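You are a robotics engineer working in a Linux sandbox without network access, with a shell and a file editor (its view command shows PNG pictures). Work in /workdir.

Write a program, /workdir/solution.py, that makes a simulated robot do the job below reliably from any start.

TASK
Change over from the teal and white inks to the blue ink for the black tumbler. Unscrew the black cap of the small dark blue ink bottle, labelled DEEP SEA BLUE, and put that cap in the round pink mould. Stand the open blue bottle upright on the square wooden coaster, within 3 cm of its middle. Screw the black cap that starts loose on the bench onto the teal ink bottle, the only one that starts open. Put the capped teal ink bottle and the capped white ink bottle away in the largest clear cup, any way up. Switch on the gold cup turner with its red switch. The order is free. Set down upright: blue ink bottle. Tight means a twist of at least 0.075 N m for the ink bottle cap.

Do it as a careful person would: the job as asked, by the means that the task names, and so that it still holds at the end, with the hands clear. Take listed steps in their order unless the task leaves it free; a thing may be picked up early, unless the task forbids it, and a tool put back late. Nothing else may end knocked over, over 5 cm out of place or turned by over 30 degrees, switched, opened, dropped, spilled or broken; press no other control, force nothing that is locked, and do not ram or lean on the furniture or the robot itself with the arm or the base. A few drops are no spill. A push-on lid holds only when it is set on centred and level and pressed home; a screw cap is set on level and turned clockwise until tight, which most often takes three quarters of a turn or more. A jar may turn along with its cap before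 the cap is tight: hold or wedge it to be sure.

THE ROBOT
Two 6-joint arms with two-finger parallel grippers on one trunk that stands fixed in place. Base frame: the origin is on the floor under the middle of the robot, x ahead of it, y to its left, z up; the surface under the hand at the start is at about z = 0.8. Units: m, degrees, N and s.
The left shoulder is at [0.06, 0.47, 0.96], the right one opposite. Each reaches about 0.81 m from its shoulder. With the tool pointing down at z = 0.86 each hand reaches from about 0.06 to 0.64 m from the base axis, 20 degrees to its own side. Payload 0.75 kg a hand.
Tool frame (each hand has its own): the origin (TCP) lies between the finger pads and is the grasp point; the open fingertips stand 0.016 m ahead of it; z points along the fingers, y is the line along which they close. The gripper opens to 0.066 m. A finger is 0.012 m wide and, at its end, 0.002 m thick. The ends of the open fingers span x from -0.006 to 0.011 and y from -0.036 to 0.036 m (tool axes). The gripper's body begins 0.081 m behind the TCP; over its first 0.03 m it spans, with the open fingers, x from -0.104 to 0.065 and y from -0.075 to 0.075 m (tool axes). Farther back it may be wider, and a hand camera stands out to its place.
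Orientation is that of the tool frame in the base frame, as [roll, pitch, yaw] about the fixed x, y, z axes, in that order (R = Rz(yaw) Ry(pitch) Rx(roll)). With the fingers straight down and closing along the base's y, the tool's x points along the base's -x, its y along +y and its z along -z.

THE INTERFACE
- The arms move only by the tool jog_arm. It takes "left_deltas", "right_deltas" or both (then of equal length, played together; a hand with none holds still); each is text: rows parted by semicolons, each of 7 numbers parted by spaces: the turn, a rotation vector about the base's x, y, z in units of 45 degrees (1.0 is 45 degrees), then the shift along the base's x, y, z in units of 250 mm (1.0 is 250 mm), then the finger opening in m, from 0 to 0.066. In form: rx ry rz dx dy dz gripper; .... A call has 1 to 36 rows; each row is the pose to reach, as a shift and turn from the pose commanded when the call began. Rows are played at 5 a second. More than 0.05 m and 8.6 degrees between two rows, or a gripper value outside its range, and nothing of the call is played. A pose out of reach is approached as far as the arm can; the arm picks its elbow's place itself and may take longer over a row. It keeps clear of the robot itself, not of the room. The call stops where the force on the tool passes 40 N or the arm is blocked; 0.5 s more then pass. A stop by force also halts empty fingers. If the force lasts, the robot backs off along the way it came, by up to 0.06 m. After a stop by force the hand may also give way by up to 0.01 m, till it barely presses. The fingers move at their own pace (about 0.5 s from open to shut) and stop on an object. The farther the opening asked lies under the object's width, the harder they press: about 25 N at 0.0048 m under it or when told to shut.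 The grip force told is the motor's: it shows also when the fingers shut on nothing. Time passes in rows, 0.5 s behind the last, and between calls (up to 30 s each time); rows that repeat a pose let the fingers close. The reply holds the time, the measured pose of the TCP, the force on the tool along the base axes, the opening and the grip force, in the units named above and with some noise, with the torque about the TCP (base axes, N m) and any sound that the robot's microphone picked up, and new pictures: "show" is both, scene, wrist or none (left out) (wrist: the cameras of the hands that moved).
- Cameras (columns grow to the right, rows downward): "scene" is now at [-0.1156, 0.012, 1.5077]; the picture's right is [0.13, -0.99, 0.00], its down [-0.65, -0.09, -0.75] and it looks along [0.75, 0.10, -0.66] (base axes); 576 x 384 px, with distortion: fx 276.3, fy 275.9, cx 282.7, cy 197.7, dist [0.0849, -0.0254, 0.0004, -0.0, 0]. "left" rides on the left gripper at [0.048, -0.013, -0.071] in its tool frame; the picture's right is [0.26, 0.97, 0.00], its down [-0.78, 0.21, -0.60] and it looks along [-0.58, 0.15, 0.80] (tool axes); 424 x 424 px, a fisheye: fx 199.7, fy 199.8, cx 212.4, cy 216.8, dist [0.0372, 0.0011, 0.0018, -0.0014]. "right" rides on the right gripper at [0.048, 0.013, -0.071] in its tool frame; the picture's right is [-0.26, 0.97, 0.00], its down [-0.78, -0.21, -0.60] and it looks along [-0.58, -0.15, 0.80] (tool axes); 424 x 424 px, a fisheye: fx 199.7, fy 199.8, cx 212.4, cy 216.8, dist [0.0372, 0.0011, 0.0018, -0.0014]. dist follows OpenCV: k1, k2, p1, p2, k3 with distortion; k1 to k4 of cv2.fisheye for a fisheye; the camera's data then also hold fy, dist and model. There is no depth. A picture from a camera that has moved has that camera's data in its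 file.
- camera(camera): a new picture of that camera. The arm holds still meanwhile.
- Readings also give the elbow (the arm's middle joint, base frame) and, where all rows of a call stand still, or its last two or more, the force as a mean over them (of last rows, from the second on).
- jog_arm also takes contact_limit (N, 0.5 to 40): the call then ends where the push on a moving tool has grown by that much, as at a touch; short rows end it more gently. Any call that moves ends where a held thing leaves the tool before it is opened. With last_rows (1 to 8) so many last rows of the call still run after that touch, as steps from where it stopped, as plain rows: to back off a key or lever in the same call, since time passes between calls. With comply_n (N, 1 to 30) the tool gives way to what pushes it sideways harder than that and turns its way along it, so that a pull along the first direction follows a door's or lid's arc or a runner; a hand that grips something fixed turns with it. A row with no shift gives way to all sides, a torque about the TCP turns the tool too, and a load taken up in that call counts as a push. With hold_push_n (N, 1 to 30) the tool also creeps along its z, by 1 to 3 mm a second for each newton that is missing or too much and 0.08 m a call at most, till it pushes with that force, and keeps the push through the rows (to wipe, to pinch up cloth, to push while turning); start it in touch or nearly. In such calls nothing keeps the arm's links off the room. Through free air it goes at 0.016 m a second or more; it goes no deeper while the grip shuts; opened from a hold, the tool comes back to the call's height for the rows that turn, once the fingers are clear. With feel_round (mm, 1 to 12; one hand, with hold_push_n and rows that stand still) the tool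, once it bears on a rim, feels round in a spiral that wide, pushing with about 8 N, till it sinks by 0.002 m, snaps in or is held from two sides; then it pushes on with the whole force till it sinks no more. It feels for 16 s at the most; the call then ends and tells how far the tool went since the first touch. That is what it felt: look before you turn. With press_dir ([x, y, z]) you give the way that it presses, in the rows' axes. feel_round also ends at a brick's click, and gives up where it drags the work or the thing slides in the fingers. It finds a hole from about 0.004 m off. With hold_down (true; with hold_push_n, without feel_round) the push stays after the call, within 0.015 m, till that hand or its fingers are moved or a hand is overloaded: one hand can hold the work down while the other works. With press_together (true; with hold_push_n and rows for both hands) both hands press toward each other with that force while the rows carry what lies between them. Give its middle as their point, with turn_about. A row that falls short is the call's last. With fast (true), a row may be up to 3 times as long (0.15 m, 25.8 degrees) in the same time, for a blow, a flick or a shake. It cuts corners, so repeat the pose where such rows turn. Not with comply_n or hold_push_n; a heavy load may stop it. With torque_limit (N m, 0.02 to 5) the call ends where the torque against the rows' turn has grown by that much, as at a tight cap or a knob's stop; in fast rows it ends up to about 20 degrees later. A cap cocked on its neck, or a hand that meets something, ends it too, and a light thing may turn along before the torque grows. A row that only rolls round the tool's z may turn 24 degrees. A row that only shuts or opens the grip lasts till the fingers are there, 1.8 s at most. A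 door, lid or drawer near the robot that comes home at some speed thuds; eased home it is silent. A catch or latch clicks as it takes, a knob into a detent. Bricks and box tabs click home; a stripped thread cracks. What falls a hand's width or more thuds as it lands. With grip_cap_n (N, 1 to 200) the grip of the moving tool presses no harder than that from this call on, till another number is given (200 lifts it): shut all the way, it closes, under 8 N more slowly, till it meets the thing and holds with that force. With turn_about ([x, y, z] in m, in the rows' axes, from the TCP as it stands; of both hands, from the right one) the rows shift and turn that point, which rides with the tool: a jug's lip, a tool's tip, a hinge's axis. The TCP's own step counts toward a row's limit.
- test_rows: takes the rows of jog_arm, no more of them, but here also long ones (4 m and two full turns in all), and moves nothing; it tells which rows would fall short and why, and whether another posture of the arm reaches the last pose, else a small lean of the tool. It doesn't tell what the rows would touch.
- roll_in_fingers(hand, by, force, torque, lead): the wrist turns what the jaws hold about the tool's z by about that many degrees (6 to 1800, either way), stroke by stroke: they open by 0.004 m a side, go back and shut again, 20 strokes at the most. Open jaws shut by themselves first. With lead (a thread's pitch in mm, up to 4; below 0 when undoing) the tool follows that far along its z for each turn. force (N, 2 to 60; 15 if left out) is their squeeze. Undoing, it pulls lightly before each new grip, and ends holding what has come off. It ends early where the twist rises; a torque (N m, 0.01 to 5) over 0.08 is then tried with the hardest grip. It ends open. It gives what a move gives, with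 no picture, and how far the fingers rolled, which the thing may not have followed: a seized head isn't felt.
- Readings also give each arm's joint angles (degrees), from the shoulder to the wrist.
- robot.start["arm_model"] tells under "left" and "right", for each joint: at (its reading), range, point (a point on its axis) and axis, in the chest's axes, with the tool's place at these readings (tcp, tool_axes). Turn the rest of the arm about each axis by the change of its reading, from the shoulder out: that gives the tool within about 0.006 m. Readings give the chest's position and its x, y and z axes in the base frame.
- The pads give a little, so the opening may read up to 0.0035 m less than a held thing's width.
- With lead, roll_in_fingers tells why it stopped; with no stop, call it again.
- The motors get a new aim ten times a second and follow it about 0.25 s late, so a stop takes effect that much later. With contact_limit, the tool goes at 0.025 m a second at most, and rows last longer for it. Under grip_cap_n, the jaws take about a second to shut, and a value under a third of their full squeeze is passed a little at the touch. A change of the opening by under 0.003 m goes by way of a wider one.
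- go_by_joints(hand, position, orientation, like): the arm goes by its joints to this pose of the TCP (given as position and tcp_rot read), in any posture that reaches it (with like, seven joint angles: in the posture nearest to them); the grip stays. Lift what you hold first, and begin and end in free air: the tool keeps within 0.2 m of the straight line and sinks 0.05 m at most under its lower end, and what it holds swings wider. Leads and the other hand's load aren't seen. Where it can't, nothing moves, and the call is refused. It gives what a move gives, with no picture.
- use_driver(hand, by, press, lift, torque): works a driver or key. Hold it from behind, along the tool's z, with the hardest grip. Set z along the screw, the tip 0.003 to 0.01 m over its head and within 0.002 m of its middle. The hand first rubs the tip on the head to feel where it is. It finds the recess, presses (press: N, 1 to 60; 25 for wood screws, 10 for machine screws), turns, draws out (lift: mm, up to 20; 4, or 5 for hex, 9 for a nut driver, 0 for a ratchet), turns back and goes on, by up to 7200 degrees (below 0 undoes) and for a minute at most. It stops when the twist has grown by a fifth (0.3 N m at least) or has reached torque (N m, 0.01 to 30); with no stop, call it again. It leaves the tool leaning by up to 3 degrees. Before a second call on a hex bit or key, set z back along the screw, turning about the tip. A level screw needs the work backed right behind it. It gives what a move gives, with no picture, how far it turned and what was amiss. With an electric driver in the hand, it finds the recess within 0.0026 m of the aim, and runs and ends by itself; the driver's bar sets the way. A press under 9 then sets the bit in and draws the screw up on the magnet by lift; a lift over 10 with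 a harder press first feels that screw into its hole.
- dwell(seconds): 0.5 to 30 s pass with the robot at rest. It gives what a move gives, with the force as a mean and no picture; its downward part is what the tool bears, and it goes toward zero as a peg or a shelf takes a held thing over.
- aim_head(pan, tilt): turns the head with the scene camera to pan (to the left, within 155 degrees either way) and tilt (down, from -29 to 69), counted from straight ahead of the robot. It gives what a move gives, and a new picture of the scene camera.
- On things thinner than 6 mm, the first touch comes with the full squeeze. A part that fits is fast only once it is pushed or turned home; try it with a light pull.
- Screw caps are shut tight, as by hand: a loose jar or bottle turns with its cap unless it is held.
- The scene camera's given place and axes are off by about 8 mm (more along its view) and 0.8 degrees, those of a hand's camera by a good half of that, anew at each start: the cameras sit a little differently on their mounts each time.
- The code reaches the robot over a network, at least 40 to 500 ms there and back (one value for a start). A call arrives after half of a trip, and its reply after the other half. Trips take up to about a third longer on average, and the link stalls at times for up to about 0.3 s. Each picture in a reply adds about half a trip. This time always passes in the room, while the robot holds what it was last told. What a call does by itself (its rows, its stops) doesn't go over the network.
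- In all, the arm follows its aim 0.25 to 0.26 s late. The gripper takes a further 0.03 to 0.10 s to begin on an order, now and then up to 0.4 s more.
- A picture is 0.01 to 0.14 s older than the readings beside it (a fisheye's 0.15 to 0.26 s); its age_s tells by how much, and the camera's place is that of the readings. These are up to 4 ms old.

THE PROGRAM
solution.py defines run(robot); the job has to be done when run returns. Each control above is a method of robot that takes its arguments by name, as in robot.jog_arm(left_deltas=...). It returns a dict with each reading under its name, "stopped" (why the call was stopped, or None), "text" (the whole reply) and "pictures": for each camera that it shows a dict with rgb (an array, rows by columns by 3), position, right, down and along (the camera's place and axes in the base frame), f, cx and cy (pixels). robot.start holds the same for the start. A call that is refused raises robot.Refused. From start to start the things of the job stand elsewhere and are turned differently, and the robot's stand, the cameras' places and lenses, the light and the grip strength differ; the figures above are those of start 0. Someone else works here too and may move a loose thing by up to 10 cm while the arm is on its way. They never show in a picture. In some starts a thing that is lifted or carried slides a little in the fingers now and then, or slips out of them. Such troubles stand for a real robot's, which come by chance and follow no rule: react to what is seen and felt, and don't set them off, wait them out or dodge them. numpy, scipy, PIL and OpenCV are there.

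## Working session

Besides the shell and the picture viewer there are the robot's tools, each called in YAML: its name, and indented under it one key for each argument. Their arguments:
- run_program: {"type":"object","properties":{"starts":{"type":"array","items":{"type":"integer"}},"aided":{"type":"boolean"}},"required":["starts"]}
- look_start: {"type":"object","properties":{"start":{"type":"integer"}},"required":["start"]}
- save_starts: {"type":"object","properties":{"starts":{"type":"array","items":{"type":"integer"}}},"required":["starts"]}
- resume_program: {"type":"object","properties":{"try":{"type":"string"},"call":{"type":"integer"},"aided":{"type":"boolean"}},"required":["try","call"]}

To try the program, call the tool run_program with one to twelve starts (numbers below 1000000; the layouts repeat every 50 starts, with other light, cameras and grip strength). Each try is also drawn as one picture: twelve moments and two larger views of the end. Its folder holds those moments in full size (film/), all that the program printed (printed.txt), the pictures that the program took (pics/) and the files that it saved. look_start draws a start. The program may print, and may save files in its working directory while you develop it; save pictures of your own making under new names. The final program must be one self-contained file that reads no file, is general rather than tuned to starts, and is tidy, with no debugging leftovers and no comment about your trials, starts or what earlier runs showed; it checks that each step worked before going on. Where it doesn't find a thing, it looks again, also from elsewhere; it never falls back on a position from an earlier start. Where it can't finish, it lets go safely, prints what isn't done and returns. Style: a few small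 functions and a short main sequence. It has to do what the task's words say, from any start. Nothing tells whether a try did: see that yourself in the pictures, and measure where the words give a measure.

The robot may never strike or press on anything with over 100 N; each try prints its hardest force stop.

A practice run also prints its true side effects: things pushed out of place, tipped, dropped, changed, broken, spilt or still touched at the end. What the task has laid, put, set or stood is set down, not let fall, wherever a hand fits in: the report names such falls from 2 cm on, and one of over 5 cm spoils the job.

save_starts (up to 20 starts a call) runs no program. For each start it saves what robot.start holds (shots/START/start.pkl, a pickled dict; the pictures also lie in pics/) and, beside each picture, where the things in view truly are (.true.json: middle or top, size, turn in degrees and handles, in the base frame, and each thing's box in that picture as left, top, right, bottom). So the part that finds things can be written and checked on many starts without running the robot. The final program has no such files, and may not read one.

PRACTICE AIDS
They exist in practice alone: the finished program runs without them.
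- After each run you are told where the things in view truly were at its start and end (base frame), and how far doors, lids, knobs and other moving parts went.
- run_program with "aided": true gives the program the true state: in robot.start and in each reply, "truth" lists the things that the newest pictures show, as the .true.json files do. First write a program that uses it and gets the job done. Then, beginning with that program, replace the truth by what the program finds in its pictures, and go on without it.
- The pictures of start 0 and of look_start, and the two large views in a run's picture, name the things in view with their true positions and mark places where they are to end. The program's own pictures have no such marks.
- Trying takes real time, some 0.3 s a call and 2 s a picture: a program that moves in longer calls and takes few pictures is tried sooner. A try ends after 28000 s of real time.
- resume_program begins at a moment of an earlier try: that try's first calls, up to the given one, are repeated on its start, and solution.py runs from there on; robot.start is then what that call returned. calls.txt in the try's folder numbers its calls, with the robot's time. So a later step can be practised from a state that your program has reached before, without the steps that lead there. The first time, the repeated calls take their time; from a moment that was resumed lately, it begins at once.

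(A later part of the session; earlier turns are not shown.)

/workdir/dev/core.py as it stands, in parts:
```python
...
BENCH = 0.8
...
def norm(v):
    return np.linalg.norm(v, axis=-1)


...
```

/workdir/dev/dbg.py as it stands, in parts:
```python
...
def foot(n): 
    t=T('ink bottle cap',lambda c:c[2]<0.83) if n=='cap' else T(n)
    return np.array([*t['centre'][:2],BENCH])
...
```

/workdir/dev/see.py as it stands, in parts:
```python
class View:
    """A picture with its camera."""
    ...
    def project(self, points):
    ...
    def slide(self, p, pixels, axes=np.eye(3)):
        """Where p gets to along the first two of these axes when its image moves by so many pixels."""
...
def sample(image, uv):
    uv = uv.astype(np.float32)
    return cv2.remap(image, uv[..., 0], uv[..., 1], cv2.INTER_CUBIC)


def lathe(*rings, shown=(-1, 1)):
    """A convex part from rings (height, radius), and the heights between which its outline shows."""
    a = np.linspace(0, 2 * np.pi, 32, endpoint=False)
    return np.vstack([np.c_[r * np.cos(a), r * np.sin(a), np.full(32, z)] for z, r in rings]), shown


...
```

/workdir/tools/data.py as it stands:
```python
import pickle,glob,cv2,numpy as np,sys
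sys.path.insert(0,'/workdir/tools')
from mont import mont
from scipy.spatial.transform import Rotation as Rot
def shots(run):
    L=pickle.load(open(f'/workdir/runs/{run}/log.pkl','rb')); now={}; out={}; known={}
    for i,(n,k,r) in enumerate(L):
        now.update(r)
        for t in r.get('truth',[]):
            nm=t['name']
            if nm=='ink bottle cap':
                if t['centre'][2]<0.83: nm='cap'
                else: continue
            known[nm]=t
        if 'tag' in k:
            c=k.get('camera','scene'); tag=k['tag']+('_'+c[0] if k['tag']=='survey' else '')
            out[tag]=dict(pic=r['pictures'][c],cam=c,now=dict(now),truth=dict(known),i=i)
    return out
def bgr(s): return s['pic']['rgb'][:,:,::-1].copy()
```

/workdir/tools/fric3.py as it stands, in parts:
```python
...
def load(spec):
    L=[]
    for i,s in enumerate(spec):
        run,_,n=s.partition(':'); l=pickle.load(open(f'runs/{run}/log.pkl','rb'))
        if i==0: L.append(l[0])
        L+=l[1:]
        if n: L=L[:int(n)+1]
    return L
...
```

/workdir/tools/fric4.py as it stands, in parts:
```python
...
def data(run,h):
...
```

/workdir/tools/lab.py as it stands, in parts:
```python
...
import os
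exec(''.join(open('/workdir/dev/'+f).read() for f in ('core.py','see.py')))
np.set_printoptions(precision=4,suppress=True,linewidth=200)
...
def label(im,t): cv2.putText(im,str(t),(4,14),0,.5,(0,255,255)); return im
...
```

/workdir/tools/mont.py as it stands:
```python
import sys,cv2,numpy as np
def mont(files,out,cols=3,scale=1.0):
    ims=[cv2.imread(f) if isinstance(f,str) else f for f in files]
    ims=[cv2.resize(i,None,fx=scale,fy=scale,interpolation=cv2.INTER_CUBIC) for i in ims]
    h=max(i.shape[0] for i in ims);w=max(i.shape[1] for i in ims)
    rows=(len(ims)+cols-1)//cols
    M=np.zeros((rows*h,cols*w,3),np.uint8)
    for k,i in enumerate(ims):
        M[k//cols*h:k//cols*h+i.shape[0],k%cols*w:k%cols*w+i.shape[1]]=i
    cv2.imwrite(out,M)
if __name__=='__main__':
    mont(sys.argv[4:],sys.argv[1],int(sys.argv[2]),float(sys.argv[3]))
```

```bash
cd /workdir && for s in 26 5; do echo "== $s"; grep -v track runs/016_start$s/debug.txt | sed 's/array//g'; done
```

```text
== 26
[4 4s] calib left [-0.6 -1.  -3.3] 0.96
[5 4s] calib right [-2.4 -3.  -4.3] 0.99
[13 17s] locate [ 0.2995 -0.0983  0.7997] lean [ 0.6 -0.7  0. ] scores 0.84 0.76 0.62
[23 28s] take roll 150 width 0.0205 held [-0.  -0.  74.4]
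[23 28s] grip force 21.5
[24 28s] gripped tcp [ 0.2995 -0.0981  0.8747] roll 150 w 0.0205 bottle [0.3, -0.1, 0.843] 0 -90.0 cap-b (([ 0.,  0., 30.]), 0, -90.0, 0.0) Fz -0.5 Mz 0.05
[26 30s] push 10 tcp [ 0.2998 -0.0977  0.8745] roll 150 w 0.0205 bottle [0.3, -0.1, 0.843] 0 -90.0 cap-b (([ 0.,  0., 30.]), 0, -90.0, 0.0) Fz 6.3 Mz -0.03
[28 31s]   turned tcp [ 0.3005 -0.0986  0.8748] roll 125 w 0.0205 bottle [0.301, -0.1, 0.843] 0 -66.0 cap-b (([ 0.,  0., 30.]), 0, -66.0, 0.0) Fz 6.4 Mz -0.07
[30 33s]   turned tcp [ 0.3014 -0.0994  0.8747] roll 100 w 0.0205 bottle [0.302, -0.101, 0.843] 0 -41.0 cap-b (([ 0.,  0., 30.]), 1, -41.0, 0.0) Fz 6.4 Mz -0.09
[32 34s] push 15 tcp [ 0.301  -0.0994  0.8745] roll 100 w 0.0205 bottle [0.302, -0.101, 0.843] 0 -41.0 cap-b (([ 0.,  0., 30.]), 1, -41.0, 0.0) Fz 12.2 Mz 0.02
[34 36s]   turned tcp [ 0.3001 -0.0992  0.8744] roll 76 w 0.0205 bottle [0.301, -0.101, 0.843] 0 -18.0 cap-b (([ 0.,  0., 30.]), 0, -17.0, 1.0) Fz 12.8 Mz -0.1
[36 37s]   turned tcp [ 0.2997 -0.0991  0.8744] roll 51 w 0.0205 bottle [0.301, -0.101, 0.843] 0 7.0 cap-b (([ 0.,  1., 30.]), 0, 7.0, 0.0) Fz 12.4 Mz -0.07
[38 39s] push 20 tcp [ 0.2991 -0.0989  0.8739] roll 51 w 0.0205 bottle [0.3, -0.101, 0.843] 1 7.0 cap-b (([ 0.,  1., 30.]), 1, 7.0, 0.0) Fz 17.7 Mz 0.11
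[40 40s]   turned tcp [ 0.2984 -0.0987  0.8734] roll 27 w 0.0204 bottle [0.299, -0.1, 0.843] 0 30.0 cap-b (([ 0.,  0., 30.]), 1, 30.0, 0.0) Fz 16.4 Mz -0.03
[42 42s]   turned tcp [ 0.2979 -0.0985  0.8732] roll 2 w 0.0204 bottle [0.299, -0.1, 0.843] 0 54.0 cap-b (([ 0.,  0., 30.]), 0, 54.0, 0.0) Fz 20.1 Mz -0.08
[44 44s] push 25 tcp [ 0.2978 -0.0989  0.8729] roll 2 w 0.0204 bottle [0.299, -0.1, 0.843] 1 54.0 cap-b (([-1.,  0., 30.]), 1, 54.0, 0.0) Fz 21.9 Mz 0.07
[46 45s]   turned tcp [ 0.2977 -0.1008  0.8675] roll -23 w 0.0205 bottle [0.298, -0.102, 0.843] 1 76.0 cap-b (([ 1.,  0., 30.]), 1, 76.0, 0.0) Fz 21.3 Mz -0.02
[48 47s]   turned tcp [ 0.2992 -0.1024  0.8676] roll -48 w 0.0205 bottle [0.299, -0.104, 0.843] 1 101.0 cap-b (([ 1.,  0., 30.]), 1, 101.0, 0.0) Fz 21.5 Mz -0.03
[50 48s] eased tcp [ 0.2993 -0.1023  0.868 ] roll -48 w 0.0204 bottle [0.3, -0.104, 0.843] 1 101.0 cap-b (([ 0.,  1., 30.]), 1, 101.0, 0.0) Fz -0.5 Mz 0.0
[54 55s] let go tcp [ 0.3005 -0.1019  0.9302] roll -48 w 0.0311 bottle [0.299, -0.104, 0.843] 0 101.0 cap-b None Fz -2.6 Mz -0.01
[62 68s] locate [0.2654 0.09   0.7966] lean [ 0.4  2.8 -0. ] scores 0.77 0.77 0.76
[69 76s] drift [-1.8  0.1  0. ]
[77 87s] locate [0.3214 0.1223 0.7972] lean [-0.1  2.6 -0. ] scores 1.0 1.0 1.0
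[87 99s] take roll -110 width 0.0202 held [ 0.2  0.  19.6]
[87 99s] grip force 20.8
[96 114s] rim 0.092 [-0.2 -0.   0.4]
[97 116s] rim 0.076 [-0.5 -0.1 -0. ]
[99 118s] push miss [ 0.6 -0.5  1.7] tcp [0.264  0.0893 0.8769] roll -163 w 0.0203 bottle [0.266, 0.099, 0.843] 1 150.0 cap-b (([-1.,  1., 32.]), 2, -45.0, 165.0) Fz 17.2 Mz 0.03
[101 122s] spun tcp [0.264  0.0895 0.8743] roll 127 w 0.0203 bottle [0.265, 0.099, 0.843] 0 146.0 cap-b (([ 0.,  1., 30.]), 1, 26.0, 240.0) Fz 12.6 Mz 0.06
[105 129s] back tcp [0.2643 0.0895 0.875 ] roll -160 w 0.0361 bottle [0.265, 0.099, 0.843] 0 146.0 cap-b (([ 0.,  0., 31.]), 0, 26.0, 240.0) Fz -2.2 Mz 0.0
[107 131s] regrip tcp [0.2639 0.0893 0.8751] roll -160 w 0.0198 bottle [0.265, 0.099, 0.843] 1 146.0 cap-b (([ 0.,  0., 31.]), 1, 26.0, 240.0) Fz 0.6 Mz -0.05
[109 132s] push 20 tcp [0.262  0.0896 0.8741] roll -160 w 0.0198 bottle [0.263, 0.099, 0.843] 1 146.0 cap-b (([ 0.,  1., 30.]), 1, 27.0, 241.0) Fz 15.2 Mz 0.0
[111 134s] turn tcp [0.2618 0.09   0.8739] roll -141 w 0.0198 bottle [0.263, 0.1, 0.843] 1 145.0 cap-b (([ 0.,  0., 30.]), 1, 7.0, 222.0) Fz 18.4 Mz 0.05
[113 135s] turn tcp [0.2616 0.0903 0.874 ] roll -120 w 0.0198 bottle [0.263, 0.1, 0.843] 1 145.0 cap-b (([ 0.,  0., 30.]), 1, -13.0, 202.0) Fz 17.0 Mz 0.0
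[115 136s] turn tcp [0.2611 0.0906 0.8737] roll -101 w 0.0198 bottle [0.262, 0.1, 0.843] 1 141.0 cap-b (([ 0.,  0., 30.]), 1, -32.0, 187.0) Fz 17.9 Mz 0.11
[117 138s] turn tcp [0.2607 0.0908 0.8733] roll -81 w 0.0197 bottle [0.262, 0.101, 0.843] 0 131.0 cap-b (([ 0.,  0., 30.]), 0, -52.0, 177.0) Fz 17.9 Mz 0.17
[119 139s] turn tcp [0.2605 0.0911 0.8731] roll -61 w 0.0197 bottle [0.262, 0.101, 0.843] 0 112.0 cap-b (([ 0.,  0., 30.]), 0, -71.0, 177.0) Fz 16.1 Mz 0.2
[121 140s] turn tcp [0.2605 0.0914 0.8731] roll -41 w 0.0197 bottle [0.261, 0.101, 0.843] 0 93.0 cap-b (([ 0.,  1., 30.]), 0, -91.0, 176.0) Fz 18.7 Mz 0.14
[123 142s] turn tcp [0.2603 0.0915 0.873 ] roll -21 w 0.0197 bottle [0.261, 0.101, 0.843] 1 74.0 cap-b (([ 0.,  1., 30.]), 1, -111.0, 175.0) Fz 17.9 Mz 0.15
[125 143s] turn tcp [0.2601 0.0917 0.873 ] roll -1 w 0.0197 bottle [0.261, 0.102, 0.843] 1 54.0 cap-b (([ 0.,  0., 30.]), 1, -131.0, 175.0) Fz 16.4 Mz 0.14
[127 144s] turn tcp [0.2598 0.092  0.8728] roll 19 w 0.0198 bottle [0.261, 0.102, 0.843] 1 34.0 cap-b (([ 0.,  0., 30.]), 1, -151.0, 175.0) Fz 16.3 Mz 0.16
[129 146s] turn tcp [0.2599 0.0924 0.8727] roll 39 w 0.0198 bottle [0.261, 0.103, 0.843] 1 14.0 cap-b (([ 0.,  0., 30.]), 1, -171.0, 175.0) Fz 16.9 Mz 0.16
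[134 153s] let go tcp [0.2593 0.0926 0.9289] roll 40 w 0.0312 bottle [0.26, 0.103, 0.843] 0 14.0 cap-b (([ 4., -3., 47.]), 0, -47.0, 299.0) Fz -0.7 Mz 0.03
== 5
[4 5s] calib left [-4.3  3.4  2.9] 0.94
[5 5s] calib right [-0.7  0.2 -7.1] 0.96
[13 19s] locate [ 0.2972 -0.1495  0.7999] lean [-1.7 -1.8 -0. ] scores 0.86 0.76 0.61
[23 31s] take roll 150 width 0.0202 held [-0.6  0.  76.1]
[23 31s] grip force 32.6
[24 31s] gripped tcp [ 0.2977 -0.1492  0.8763] roll 147 w 0.0202 bottle [0.3, -0.15, 0.843] 0 -92.0 cap-b (([ 0.,  0., 30.]), 0, -92.0, 0.0) Fz 3.6 Mz 0.01
[26 33s] push 10 tcp [ 0.2975 -0.1496  0.8761] roll 147 w 0.0201 bottle [0.3, -0.15, 0.843] 0 -92.0 cap-b (([ 0.,  0., 30.]), 0, -92.0, 0.0) Fz 9.6 Mz -0.01
[28 34s]   turned tcp [ 0.2976 -0.1504  0.8757] roll 122 w 0.0201 bottle [0.3, -0.151, 0.843] 0 -68.0 cap-b (([ 0.,  0., 30.]), 0, -68.0, 0.0) Fz 3.8 Mz -0.03
[30 36s]   turned tcp [ 0.2977 -0.1505  0.8756] roll 98 w 0.0201 bottle [0.3, -0.151, 0.843] 0 -43.0 cap-b (([ 0.,  0., 30.]), 0, -43.0, 0.0) Fz 8.3 Mz -0.03
[32 38s] push 15 tcp [ 0.2976 -0.1504  0.8754] roll 98 w 0.0201 bottle [0.3, -0.151, 0.843] 0 -43.0 cap-b (([ 0.,  0., 30.]), 0, -43.0, 0.0) Fz 15.6 Mz 0.02
[34 40s]   turned tcp [ 0.298  -0.1508  0.8752] roll 73 w 0.0199 bottle [0.3, -0.151, 0.843] 0 -19.0 cap-b (([ 0.,  0., 30.]), 0, -19.0, 0.0) Fz 19.3 Mz -0.09
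[36 41s]   turned tcp [ 0.2978 -0.1512  0.8751] roll 48 w 0.0199 bottle [0.3, -0.152, 0.843] 0 5.0 cap-b (([ 0.,  0., 30.]), 0, 5.0, 0.0) Fz 12.6 Mz 0.0
[38 43s] push 20 tcp [ 0.2975 -0.1511  0.8749] roll 48 w 0.0199 bottle [0.3, -0.152, 0.843] 0 5.0 cap-b (([ 0.,  0., 30.]), 0, 5.0, 0.0) Fz 20.4 Mz 0.02
[40 45s]   turned tcp [ 0.2973 -0.1508  0.8746] roll 25 w 0.0199 bottle [0.3, -0.151, 0.843] 0 28.0 cap-b (([ 0.,  0., 30.]), 1, 28.0, 0.0) Fz 20.3 Mz -0.11
[42 46s]   turned tcp [ 0.2971 -0.1506  0.8745] roll -1 w 0.0199 bottle [0.3, -0.151, 0.843] 0 53.0 cap-b (([-1.,  0., 30.]), 0, 53.0, 0.0) Fz 22.2 Mz -0.12
[44 48s] push 25 tcp [ 0.2968 -0.1506  0.8743] roll -0 w 0.0199 bottle [0.299, -0.151, 0.843] 1 53.0 cap-b (([ 0.,  0., 30.]), 1, 53.0, 0.0) Fz 23.2 Mz 0.03
[46 50s]   turned tcp [ 0.2957 -0.1515  0.8728] roll -25 w 0.02 bottle [0.298, -0.152, 0.843] 1 76.0 cap-b (([ 0.,  0., 30.]), 1, 76.0, 0.0) Fz 21.0 Mz -0.12
[48 52s]   turned tcp [ 0.2957 -0.1518  0.8726] roll -50 w 0.02 bottle [0.298, -0.152, 0.843] 0 102.0 cap-b (([ 0., -1., 30.]), 0, 102.0, 0.0) Fz 24.0 Mz 0.0
[50 53s] eased tcp [ 0.2961 -0.1514  0.873 ] roll -50 w 0.02 bottle [0.299, -0.152, 0.843] 0 102.0 cap-b (([ 0.,  0., 30.]), 1, 102.0, 0.0) Fz 0.6 Mz 0.03
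[54 59s] let go tcp [ 0.2977 -0.1528  0.931 ] roll -50 w 0.0308 bottle [0.299, -0.151, 0.843] 0 102.0 cap-b None Fz -0.5 Mz -0.02
[62 75s] locate [ 0.4274 -0.124   0.8002] lean [ 1.9  1.9 -0. ] scores 0.62 0.72 0.0
[69 88s] drift [ 6.5 -4.7  0. ]
[77 100s] locate [0.3171 0.0829 0.8026] lean [ 0.9 -3.1  0.1] scores 1.0 1.0 1.0
[87 113s] take roll -160 width 0.0208 held [-0.3 -0.  19.5]
[87 113s] grip force 32.9
[96 134s] rim 0.092 [-57.3  87.3 -36.7]
[97 140s] rim 0.076 [-55.7  85.9 -34. ]
[99 146s] push miss [-56.5  87.3 -31.4] tcp [ 0.3814 -0.0352  0.8473] roll -160 w 0.02 bottle [0.424, -0.134, 0.843] 0 148.0 cap-b (([-44.,  96.,   0.]), 5, -68.0, 144.0) Fz 1.5 Mz -0.01
[101 150s] spun tcp [ 0.3804 -0.0332  0.8366] roll 130 w 0.02 bottle [0.424, -0.134, 0.843] 0 148.0 cap-b (([-46.,  96., -10.]), 5, 2.0, 214.0) Fz -4.7 Mz 0.06
[105 158s] back tcp [ 0.3807 -0.0338  0.8372] roll -160 w 0.0364 bottle [0.424, -0.134, 0.843] 0 148.0 cap-b (([-47.,  97., -16.]), 5, 2.0, 214.0) Fz -2.6 Mz -0.04
[107 160s] regrip tcp [ 0.3805 -0.0336  0.8376] roll -160 w 0.0001 bottle [0.424, -0.134, 0.843] 0 148.0 cap-b (([-47.,  97., -16.]), 5, 2.0, 214.0) Fz -2.7 Mz 0.0
[109 162s] push 20 tcp [ 0.3762 -0.0264  0.8175] roll -160 w 0.0001 bottle [0.424, -0.134, 0.843] 0 148.0 cap-b (([-47.,  97., -16.]), 5, 2.0, 214.0) Fz 9.8 Mz 0.0
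[111 163s] turn tcp [ 0.3772 -0.0265  0.8176] roll -140 w 0.0001 bottle [0.424, -0.134, 0.843] 0 148.0 cap-b (([-47.,  97., -16.]), 5, 2.0, 214.0) Fz 2.5 Mz 0.05
[113 164s] turn tcp [ 0.3791 -0.0269  0.8176] roll -120 w 0.0001 bottle [0.424, -0.134, 0.843] 0 148.0 cap-b (([-47.,  97., -16.]), 5, 2.0, 214.0) Fz 5.6 Mz 0.07
[115 166s] turn tcp [ 0.3789 -0.0266  0.8177] roll -100 w 0.0001 bottle [0.424, -0.134, 0.843] 0 148.0 cap-b (([-47.,  97., -16.]), 5, 2.0, 214.0) Fz 4.8 Mz 0.1
[117 167s] turn tcp [ 0.379  -0.027   0.8176] roll -80 w 0.0001 bottle [0.424, -0.134, 0.843] 0 148.0 cap-b (([-47.,  97., -16.]), 5, 2.0, 214.0) Fz 2.6 Mz 0.04
[119 169s] turn tcp [ 0.3785 -0.0279  0.8175] roll -60 w 0.0001 bottle [0.424, -0.134, 0.843] 0 148.0 cap-b (([-47.,  97., -16.]), 5, 2.0, 214.0) Fz 4.9 Mz 0.05
[121 170s] turn tcp [ 0.3773 -0.0282  0.8174] roll -40 w 0.0001 bottle [0.424, -0.134, 0.843] 0 148.0 cap-b (([-47.,  97., -16.]), 5, 2.0, 214.0) Fz 9.1 Mz 0.08
[123 172s] turn tcp [ 0.3759 -0.0279  0.8172] roll -20 w 0.0001 bottle [0.424, -0.134, 0.843] 0 148.0 cap-b (([-47.,  97., -16.]), 5, 2.0, 214.0) Fz 2.7 Mz 0.06
[125 173s] turn tcp [ 0.3764 -0.0275  0.8171] roll 0 w 0.0001 bottle [0.424, -0.134, 0.843] 0 148.0 cap-b (([-47.,  97., -16.]), 5, 2.0, 214.0) Fz 5.2 Mz 0.04
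[127 175s] turn tcp [ 0.3766 -0.027   0.817 ] roll 20 w 0.0001 bottle [0.424, -0.134, 0.843] 0 148.0 cap-b (([-47.,  97., -16.]), 5, 2.0, 214.0) Fz 4.7 Mz 0.04
[129 176s] turn tcp [ 0.3766 -0.0266  0.817 ] roll 40 w 0.0001 bottle [0.424, -0.134, 0.843] 0 148.0 cap-b (([-47.,  97., -16.]), 5, 2.0, 214.0) Fz 4.3 Mz 0.06
[136 188s] let go tcp [ 0.3696 -0.0167  0.9297] roll 40 w 0.031 bottle [0.424, -0.134, 0.843] 0 148.0 cap-b None Fz -2.8 Mz -0.01
```

```bash
cd /workdir
python3 - <<'E'
import sys; sys.path.insert(0,'tools')
from data import *
ims=[]
for s in (1,5,12,26):
    S=shots(f'012_start{s}'); print(list(S)) if s==1 else 0
    im=bgr(S['scene']); ims.append(cv2.resize(im[60:230,110:460],None,fx=2,fy=2,interpolation=cv2.INTER_CUBIC))
mont(ims,'view/a.png',2)
E
```

```text
['scene', 'survey_r', 'blue_hi', 'blue_0', 'blue_m', 'blue_p', 'blue_lo', 'mould', 'coaster', 'teal_hi', 'teal_0', 'teal_m', 'teal_p', 'survey_l', 'cap_hi', 'cap_0', 'cap_m', 'cap_p', 'white_hi', 'white_0', 'white_m', 'white_p', 'cup', 'cup_p', 'switch_far', 'switch']
```

View /workdir/view/a.png

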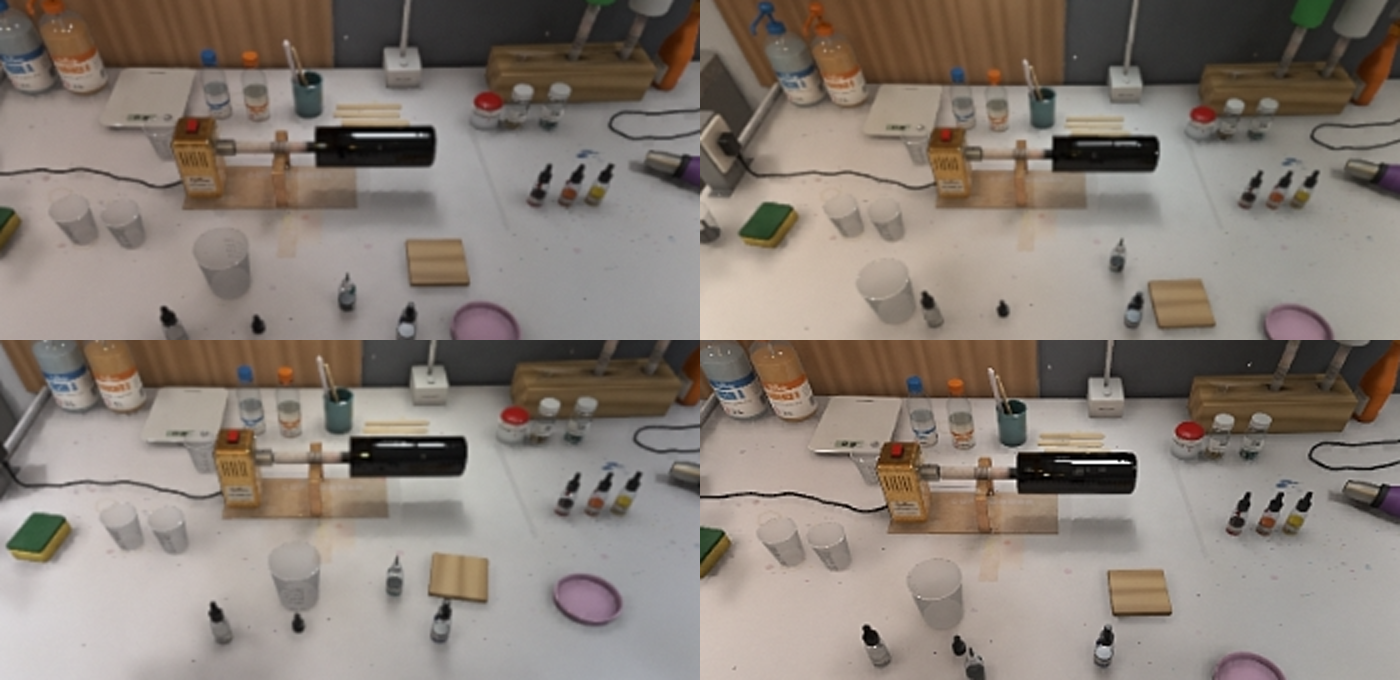

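```bash
cd /workdir && python3 - <<'E'
import sys; sys.path.insert(0,'tools')
from data import *
ims=[]
for s,ts in ((1,['cup','cup_p','white_hi','teal_0']),(12,['cup','cup_p','blue_0','cap_0']),(26,['cup','cup_p','coaster','switch_far'])):
    S=shots(f'012_start{s}')
    for t in ts:
        im=bgr(S[t]); cv2.putText(im,f"{s} {t} z{S[t]['now'][S[t]['cam']+'_position'][2]:.2f}",(4,14),0,.5,(0,255,255)); ims.append(im)
mont(ims,'view/a.png',4,0.9)
E
```

```text
(no output)
```

View /workdir/view/a.png

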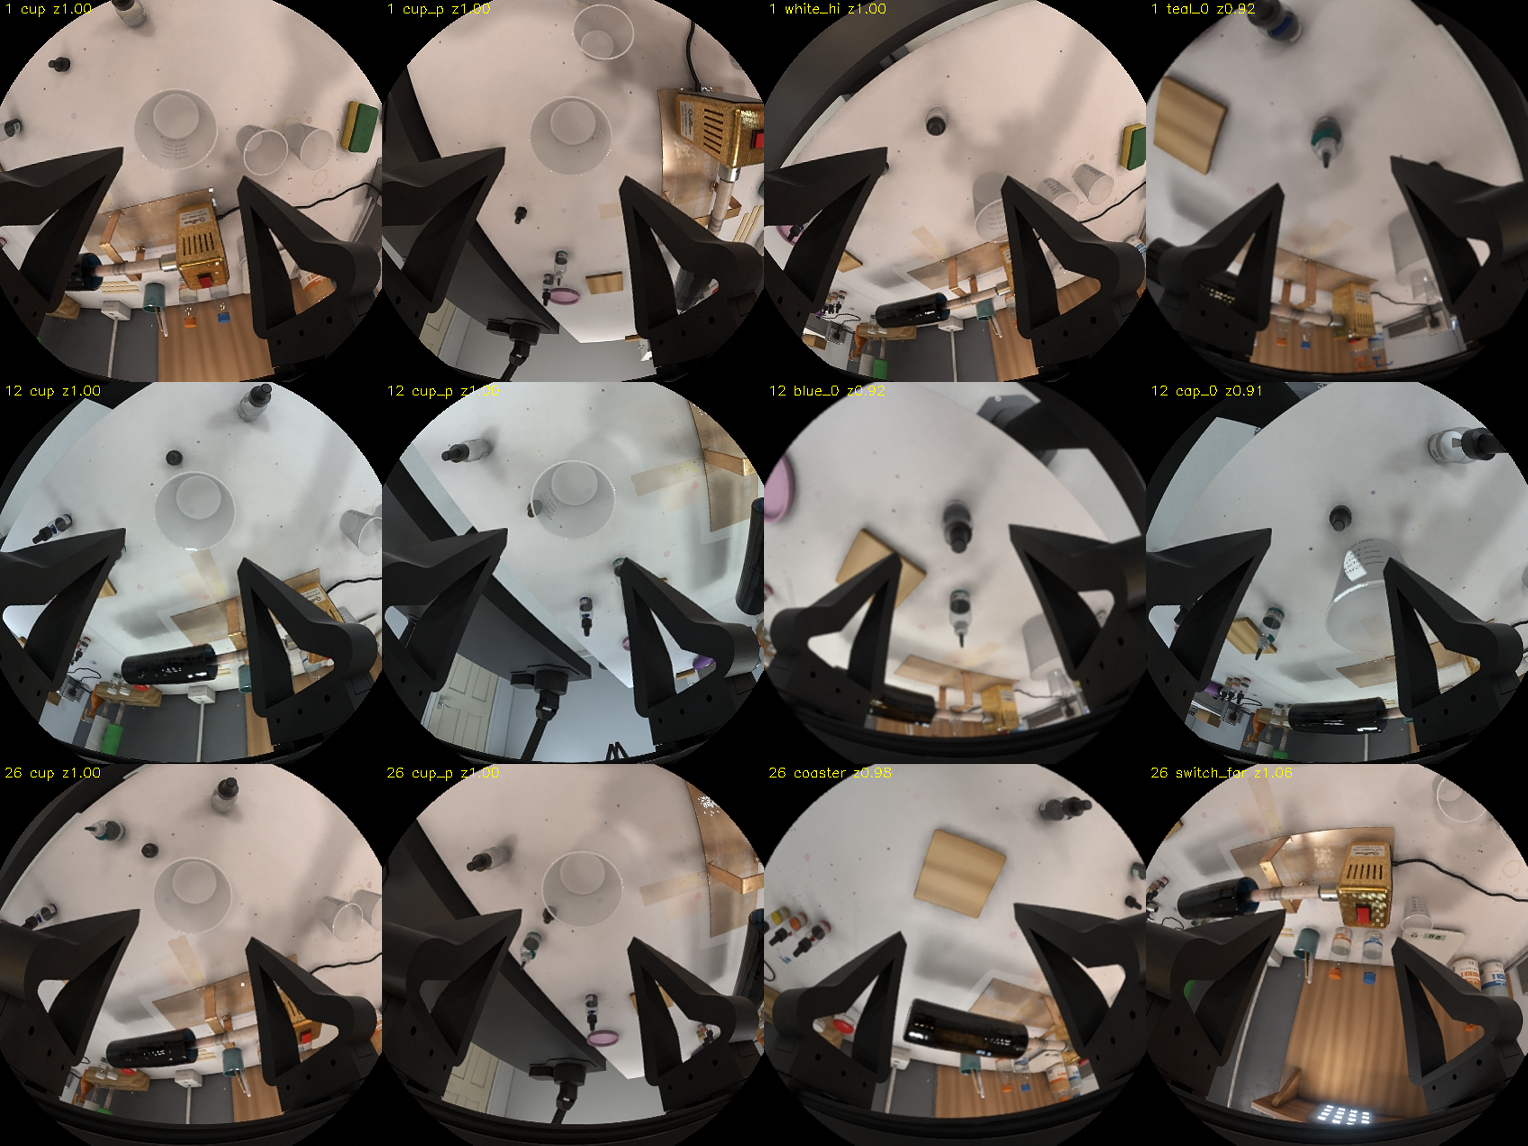

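```bash
cd /workdir && ls shots/3 shots/3/pics; cat > tools/starts.py <<'E'
from lab import *
import json
def start(s):
    d=pickle.load(open(f'/workdir/shots/{s}/start.pkl','rb')); v=View(d['pictures']['scene'])
    f=[x for x in glob.glob(f'/workdir/shots/{s}/**/*scene*.true.json',recursive=True)][0]; t=json.load(open(f))
    t=t if isinstance(t,list) else [x for x in t.values() if isinstance(x,list)][0]
    out={}
    for x in t:
        n=x['name']; c=np.array(x.get('centre',x.get('middle')))
        if n=='ink bottle cap':
            if c[2]>.83: continue
            n='cap'
        out[n]=c
    return v,out
ALL=sorted(int(os.path.basename(p)) for p in glob.glob('/workdir/shots/*'))
E
cd tools && python3 - <<'E'
from starts import *
print(ALL)
ims=[]
for n in ('blue ink bottle','white ink bottle','teal ink bottle','cap'):
    k=0
    for s in ALL[::2]:
        v,t=start(s)
        if n not in t or k>=12: continue
        k+=1; c=v.project(t[n]).round().astype(int); im=bgr(v,1)[c[1]-20:c[1]+20,c[0]-15:c[0]+15]
        ims.append(label(cv2.resize(im,None,fx=4,fy=4,interpolation=cv2.INTER_CUBIC),s))
    ims+= [ims[-1]*0]*(12-k)
mont(ims,'../view/a.png',12)
E
```

```text
shots/3:
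pics
start.pkl

shots/3/pics:
000_left.json
000_left.png
000_left.true.json
000_right.json
000_right.png
000_right.true.json
000_scene.json
000_scene.png
000_scene.true.json
[0, 1, 2, 3, 4, 5, 6, 7, 8, 9, 10, 11, 12, 13, 14, 15, 16, 17, 18, 19, 20, 21, 22, 23, 24, 25, 26, 27, 28, 29]
```

View /workdir/view/a.png

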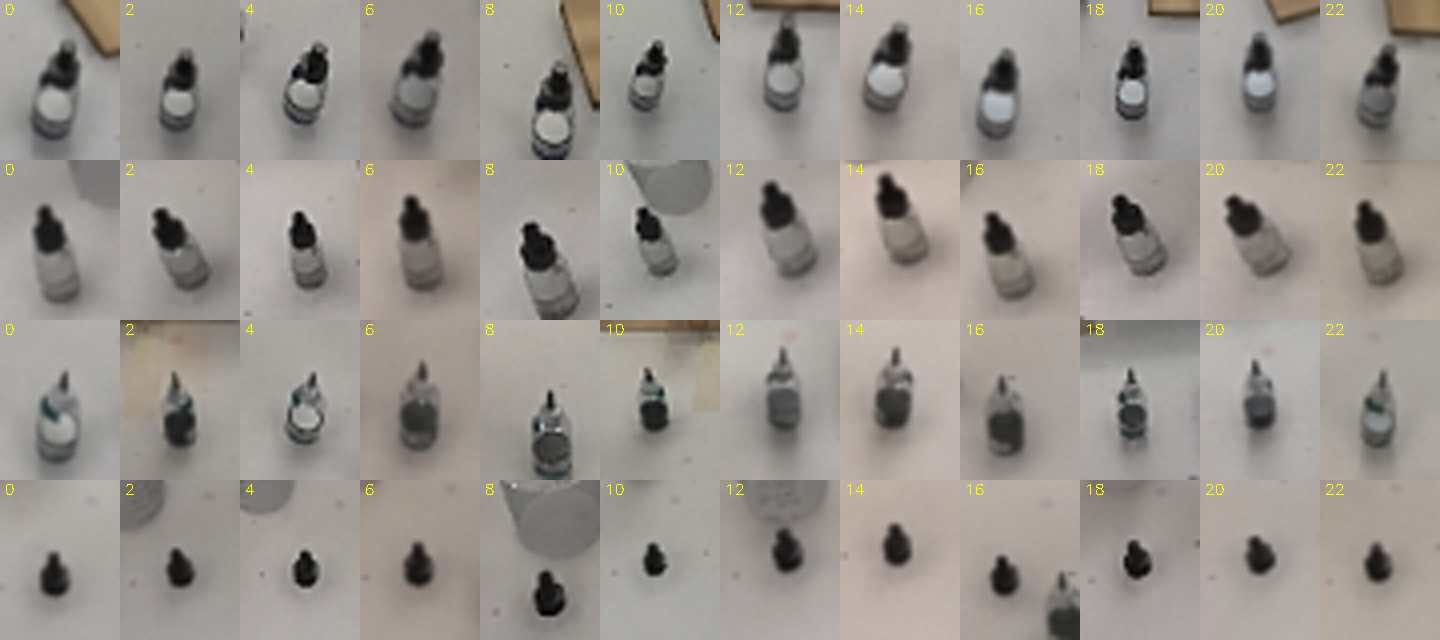

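```bash
cd /workdir && cat > dev/find.py <<'E'


# Upright things as stacked rings: (height, radius, how much darker than the bench).
def cap_rings(z):
    return [(z, 0.0105, 0.85), (z + 0.013, 0.0105, 0.85), (z + 0.016, 0.0056, 0.85), (z + 0.034, 0.005, 0.85)]


LOOKS = {
    'cap': cap_rings(0),
    'white': [(0, 0.0138, 0.35), (0.043, 0.0138, 0.25), (0.055, 0.008, 0.25), *cap_rings(0.056)],
    'blue': [(0, 0.0138, 0.6), (0.012, 0.0138, 0.3), (0.035, 0.0138, 0.3), (0.043, 0.0138, 0.7), (0.055, 0.008, 0.7), *cap_rings(0.056)],
    'teal': [(0, 0.0138, 0.5), (0.043, 0.0138, 0.5), (0.055, 0.008, 0.3), (0.069, 0.007, 0.3), (0.07, 0.003, 0.7), (0.086, 0.0015, 0.7)],
}
CUP = [lathe((0, 0.031), (0.09, 0.0415))]


def bench_grid(step, z=BENCH, middle=(0.39, 0), half=(0.18, 0.56)):
    xs, ys = (np.arange(m - h, m + h, step) for m, h in zip(middle, half))
    return np.stack([*np.meshgrid(xs, ys, indexing='ij'), np.full((len(xs), len(ys)), z)], -1)


def paint(view, rings, p):
    """How a thing at p would darken the 49 by 49 pixels round its foot."""
    canvas, rings = np.zeros((196, 196), np.float32), np.array(rings)
    for z in np.arange(0, rings[-1, 0], 0.002):
        radius, dark = (np.interp(z, rings[:, 0], rings[:, i]) for i in (1, 2))
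        uv = view.project(p + lathe((z, radius))[0]) - view.project(p)
        cv2.fillConvexPoly(canvas, np.rint(uv * 4 + 97.5).astype(np.int32), dark)
    return cv2.GaussianBlur(cv2.resize(canvas, (49, 49), interpolation=cv2.INTER_AREA), None, 0.7)


def find_upright(view):
    """The bottles and caps that stand on the bench, as (kind, foot), the clearest first."""
    smooth = cv2.GaussianBlur(view.grey, None, 1)
    dark = 1 - view.grey / (cv2.morphologyEx(smooth, cv2.MORPH_CLOSE, np.ones((19, 19))) + 1)
    dark, cells, guesses, found = np.pad(dark, 40), bench_grid(0.04).reshape(-1, 3), [], []
    for cell, (u, v) in zip(cells, np.rint(view.project(cells)).astype(int)):
        patch = dark[max(v + 7, 0):v + 74, max(u + 7, 0):u + 74]
        if patch.shape == (67, 67) and patch[12:44, 20:47].max() > 0.45:
            guesses += [(kind, cell, patch, paint(view, rings, cell)) for kind, rings in LOOKS.items()]
    while guesses:
        gains = [2 * cv2.matchTemplate(patch, image, cv2.TM_CCORR) - (image ** 2).sum() for _, _, patch, image in guesses]
        best = np.argmax([gain.max() for gain in gains])
        (kind, cell, patch, image), (v, u) = guesses[best], np.unravel_index(gains[best].argmax(), (19, 19))
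        if gains[best].max() < 8:
            break
        found.append((kind, view.slide(cell, np.array([u, v]) + view.project(cell).round() - view.project(cell) - 9), gains[best].max()))
        patch[v:v + 49, u:u + 49][cv2.dilate(image, np.ones((3, 3))) > 0.15] = 0.1
    return found


def find_colour(view, tint, size, grid):
    """The middle of a coloured patch of this size in a level grid, and how much of the patch shows."""
    rgb = sample(view.rgb, view.project(grid))
    seen = rgb.max(-1) > 0.25 * np.percentile(rgb, 80)
    rgb = rgb / np.median(sample(view.rgb, view.project(bench_grid(0.01))), (0, 1))
    r, g, b = np.moveaxis(rgb / (rgb.max(-1, keepdims=True) + 0.01), -1, 0)
    patch, n = (tint(r, g, b) & seen).astype(np.float32), size / norm(grid[0, 1] - grid[0, 0])
    score = cv2.GaussianBlur(patch, None, 0.3 * n) - cv2.GaussianBlur(patch, None, 0.7 * n)
    return grid[np.unravel_index(score.argmax(), score.shape)], score.max() / 0.55


def pink(r, g, b):
    return np.minimum(r, b) - g > 0.07


def wood(r, g, b):
    return (r - b > 0.25) & (g - b > 0.1) & (g > 0.6)


def red(r, g, b):
    return (g < 0.42) & (b < 0.5) & (g - b < 0.12) & (r > 0.9)
E
cd tools && sed -i "s/('core.py','see.py')/('core.py','see.py','find.py')/" lab.py && cat > t_find.py <<'E'
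from starts import *
import time,data
N={'blue':'blue ink bottle','white':'white ink bottle','teal':'teal ink bottle','cap':'cap'}
for s in ALL:
    v,t=start(s); t0=time.time(); F=find_upright(v); dt=time.time()-t0
    out=[]; used=set()
    for k,n in N.items():
        if n not in t: out.append(k+':hidden'); continue
        c=[(norm((p-t[n])[:2]),i) for i,(kk,p,g) in enumerate(F)]; d,i=min(c); used.add(i)
        out.append(f"{'' if F[i][0]==k else '!!'+F[i][0]+'/'}{k} {d*1000:.0f}mm g{F[i][2]:.0f}")
    ex=[(k,p[:2].round(2).tolist(),round(g)) for i,(k,p,g) in enumerate(F) if i not in used and p[0]<.54]
    col=[]
    for n,f,sz,g in (('coaster mould',pink,.1,bench_grid(.004,.81)),('wooden coaster',wood,.11,bench_grid(.004,.81)),('turner switch',red,.02,bench_grid(.002,.945,(.67,.1),(.12,.35)))):
        p,sc=find_colour(v,f,sz,g); col.append(f"{norm((p-t[n])[:2])*1000:.0f}/{sc:.2f}" if n in t else f'-/{sc:.2f}')
    print(s,*out,ex,*col,'%.1fs'%dt)
E
python3 t_find.py
```

```text
0 !!white/blue 7mm g47 white 11mm g51 teal 12mm g18 cap 9mm g33 [('teal', [0.2, -0.47], 66), ('blue', [0.53, 0.59], 64), ('white', [0.5, 0.6], 31), ('teal', [0.19, 0.39], 26), ('teal', [0.19, 0.32], 12)] 4/0.99 10/0.94 507/0.90 3.3s
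1 !!white/blue 9mm g33 white 11mm g65 teal 12mm g35 cap 10mm g33 [('teal', [0.49, 0.6], 25), ('teal', [0.52, 0.58], 19), ('white', [0.44, 0.59], 10)] 9/0.96 15/0.93 22/0.87 3.7s
2 !!white/blue 7mm g34 white 5mm g52 teal 9mm g36 cap 5mm g28 [('blue', [0.51, 0.58], 46), ('teal', [0.48, 0.6], 41), ('teal', [0.54, 0.57], 13)] 22/0.89 10/0.95 10/0.86 4.5s
3 !!white/blue 8mm g26 white 8mm g41 teal 9mm g32 cap 7mm g25 [('cap', [0.21, 0.33], 22), ('teal', [0.21, -0.51], 19), ('teal', [0.21, 0.56], 13), ('cap', [0.21, 0.27], 10)] 8/0.98 9/0.92 13/0.73 6.9s
4 !!white/blue 4mm g43 white 8mm g41 teal 5mm g13 cap 6mm g26 [('blue', [0.49, 0.58], 47), ('blue', [0.46, 0.59], 33), ('teal', [0.41, -0.6], 15), ('teal', [0.53, 0.57], 14), ('white', [0.37, -0.6], 13)] 10/0.97 4/0.95 8/0.86 8.6s
5 !!white/blue 5mm g27 white 9mm g48 teal 5mm g24 cap 9mm g24 [('blue', [0.51, 0.53], 63), ('teal', [0.51, 0.57], 48)] 10/0.94 5/0.95 4/0.24 4.4s
6 !!white/blue 1mm g56 white 3mm g54 teal 3mm g40 cap 4mm g31 [('teal', [0.21, -0.5], 63), ('teal', [0.2, 0.36], 34), ('teal', [0.2, 0.3], 16), ('teal', [0.21, 0.56], 9)] 3/1.00 2/0.90 8/0.88 3.9s
7 !!white/blue 28mm g30 white 28mm g32 teal 28mm g25 cap 26mm g20 [('cap', [0.21, -0.44], 39), ('white', [0.52, 0.62], 19), ('cap', [0.22, 0.41], 12)] 31/0.99 29/0.90 27/0.85 4.7s
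8 !!white/blue 26mm g46 white 24mm g67 teal 31mm g40 cap 28mm g42 [('blue', [0.52, 0.56], 56), ('teal', [0.19, -0.48], 51), ('teal', [0.51, 0.6], 45), ('teal', [0.19, 0.37], 34), ('teal', [0.19, 0.3], 15)] 29/0.99 29/0.95 47/0.84 4.6s
9 !!white/blue 9mm g48 white 18mm g70 teal 11mm g39 cap 12mm g37 [('teal', [0.5, 0.54], 38), ('teal', [0.54, 0.53], 28), ('white', [0.44, 0.58], 20), ('cap', [0.5, 0.58], 13), ('teal', [0.26, -0.37], 9)] 7/0.86 11/0.94 30/0.93 5.6s
10 !!white/blue 11mm g32 white 11mm g34 !!blue/teal 21mm g30 cap 12mm g20 [('blue', [0.5, 0.54], 58), ('blue', [0.47, 0.56], 36)] 14/0.99 15/0.96 12/0.86 7.1s
11 !!white/blue 6mm g47 white 11mm g69 teal 7mm g39 cap 9mm g41 [('teal', [0.49, 0.57], 62), ('teal', [0.46, 0.59], 45), ('teal', [0.52, 0.56], 28)] 5/0.98 13/0.94 506/0.86 5.3s
12 !!white/blue 16mm g39 white 11mm g57 teal 4mm g31 cap 12mm g33 [('teal', [0.19, 0.33], 55), ('teal', [0.22, -0.53], 33), ('teal', [0.21, 0.28], 18)] 21/1.00 12/0.90 16/0.89 3.4s
13 !!white/blue 6mm g37 white 7mm g69 teal 2mm g39 cap 9mm g36 [('teal', [0.53, 0.6], 29), ('teal', [0.49, 0.6], 20)] 10/0.95 4/0.95 6/0.89 3.7s
14 !!white/blue 14mm g39 white 21mm g55 teal 12mm g39 cap 18mm g31 [('blue', [0.53, 0.6], 52), ('white', [0.49, 0.6], 33)] 13/0.99 11/0.94 22/0.87 2.8s
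15 !!white/blue 12mm g41 white 8mm g44 teal 12mm g35 cap 9mm g29 [('blue', [0.54, 0.58], 57), ('teal', [0.2, -0.48], 50), ('white', [0.5, 0.59], 27), ('teal', [0.2, 0.37], 22)] 15/0.97 14/0.95 526/0.00 3.7s
16 !!white/blue 19mm g37 white 14mm g48 teal 17mm g40 cap 16mm g30 [('blue', [0.49, 0.62], 42), ('white', [0.44, 0.61], 32)] 18/0.86 22/0.94 27/0.84 3.5s
17 !!white/blue 4mm g37 white 2mm g54 teal 3mm g31 cap 5mm g32 [('blue', [0.49, 0.58], 62), ('teal', [0.53, 0.57], 43), ('white', [0.46, 0.59], 27), ('white', [0.53, -0.62], 10)] 3/0.87 4/0.95 514/0.00 4.6s
18 !!white/blue 8mm g31 white 12mm g48 teal 9mm g26 cap 9mm g28 [('teal', [0.22, 0.38], 37), ('white', [0.52, 0.6], 29), ('teal', [0.21, -0.47], 27), ('white', [0.18, -0.57], 15), ('cap', [0.22, 0.32], 14)] 11/0.98 13/0.89 506/0.87 4.9s
19 !!white/blue 11mm g39 white 8mm g49 teal 7mm g35 cap 7mm g30 [('blue', [0.49, 0.61], 43), ('white', [0.52, 0.6], 23), ('white', [0.45, 0.61], 19)] 16/0.99 10/0.96 7/0.85 5.5s
20 !!white/blue 7mm g27 white 9mm g53 teal 11mm g28 cap 10mm g27 [('blue', [0.49, 0.6], 57), ('teal', [0.54, 0.59], 43), ('white', [0.45, 0.6], 14)] 17/0.94 9/0.95 18/0.86 5.1s
21 !!white/blue 22mm g38 white 23mm g45 teal 23mm g33 cap 20mm g24 [('teal', [0.54, 0.52], 40), ('white', [0.48, 0.59], 40), ('teal', [0.52, 0.54], 34)] 24/0.99 26/0.93 416/0.00 6.7s
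22 !!white/blue 6mm g44 white 5mm g48 teal 9mm g18 cap 4mm g24 [('blue', [0.51, 0.49], 60), ('teal', [0.49, 0.61], 39), ('teal', [0.5, 0.53], 37)] 36/0.93 8/0.94 416/0.00 5.2s
23 !!white/blue 12mm g32 white 10mm g37 teal 8mm g23 cap 10mm g21 [('blue', [0.49, 0.52], 56), ('teal', [0.49, 0.56], 35), ('white', [0.45, 0.61], 29), ('teal', [0.53, 0.51], 20), ('teal', [0.36, -0.37], 12), ('teal', [0.4, -0.33], 11)] 39/0.95 17/0.94 26/0.88 9.3s
24 !!white/blue 9mm g42 white 9mm g53 teal 8mm g26 cap 10mm g28 [('blue', [0.52, 0.55], 51), ('teal', [0.51, 0.59], 40), ('white', [0.38, -0.59], 19), ('blue', [0.44, -0.6], 17)] 10/0.99 11/0.95 3/0.87 6.9s
25 !!white/blue 6mm g36 white 8mm g52 teal 6mm g41 cap 6mm g28 [('blue', [0.49, 0.58], 64), ('blue', [0.53, 0.57], 47), ('white', [0.46, 0.6], 23), ('teal', [0.28, -0.32], 9)] 8/0.90 3/0.95 8/0.89 4.5s
26 !!white/blue 24mm g40 white 27mm g59 teal 25mm g46 cap 27mm g32 [('blue', [0.53, 0.61], 53), ('white', [0.49, 0.61], 34)] 27/0.90 22/0.95 38/0.89 5.0s
27 !!white/blue 9mm g46 white 12mm g42 teal 9mm g11 cap 10mm g24 [('blue', [0.52, 0.49], 57), ('teal', [0.51, 0.53], 34), ('teal', [0.5, 0.6], 24)] 9/0.99 5/0.95 4/0.76 5.9s
28 !!white/blue 12mm g52 white 12mm g89 teal 13mm g56 cap 11mm g47 [('teal', [0.53, 0.6], 23), ('white', [0.48, 0.59], 8)] 13/1.00 13/0.95 15/0.89 3.1s
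29 !!white/blue 18mm g42 white 22mm g80 teal 18mm g44 cap 18mm g42 [('teal', [0.48, 0.6], 39), ('teal', [0.51, 0.56], 32), ('white', [0.43, 0.58], 13)] 32/0.91 17/0.95 514/0.00 5.9s
```

```bash
cd /workdir/tools && python3 - <<'E'
from lab import *
import data
ims=[]
for s in (1,5,12,26):
    S=data.shots(f'012_start{s}')
    for n,N in (('blue','blue ink bottle'),('white','white ink bottle'),('teal','teal ink bottle')):
        for t in ('_0','_p','_hi'):
            if n+t not in S: ims.append(np.zeros((10,10,3),np.uint8)); continue
            d=S[n+t]; v=View(d['pic']); c=v.project(np.array(d['truth'][N]['centre'])).round().astype(int)
            im=cv2.copyMakeBorder(bgr(v,.8),100,100,100,100,0)[c[1]+55:c[1]+145,c[0]+60:c[0]+140]
            ims.append(label(cv2.resize(im,None,fx=2,fy=2,interpolation=cv2.INTER_CUBIC),f'{s}{n}{t}'))
mont(ims,'../view/a.png',9)
E
```

```text
(no output)
```

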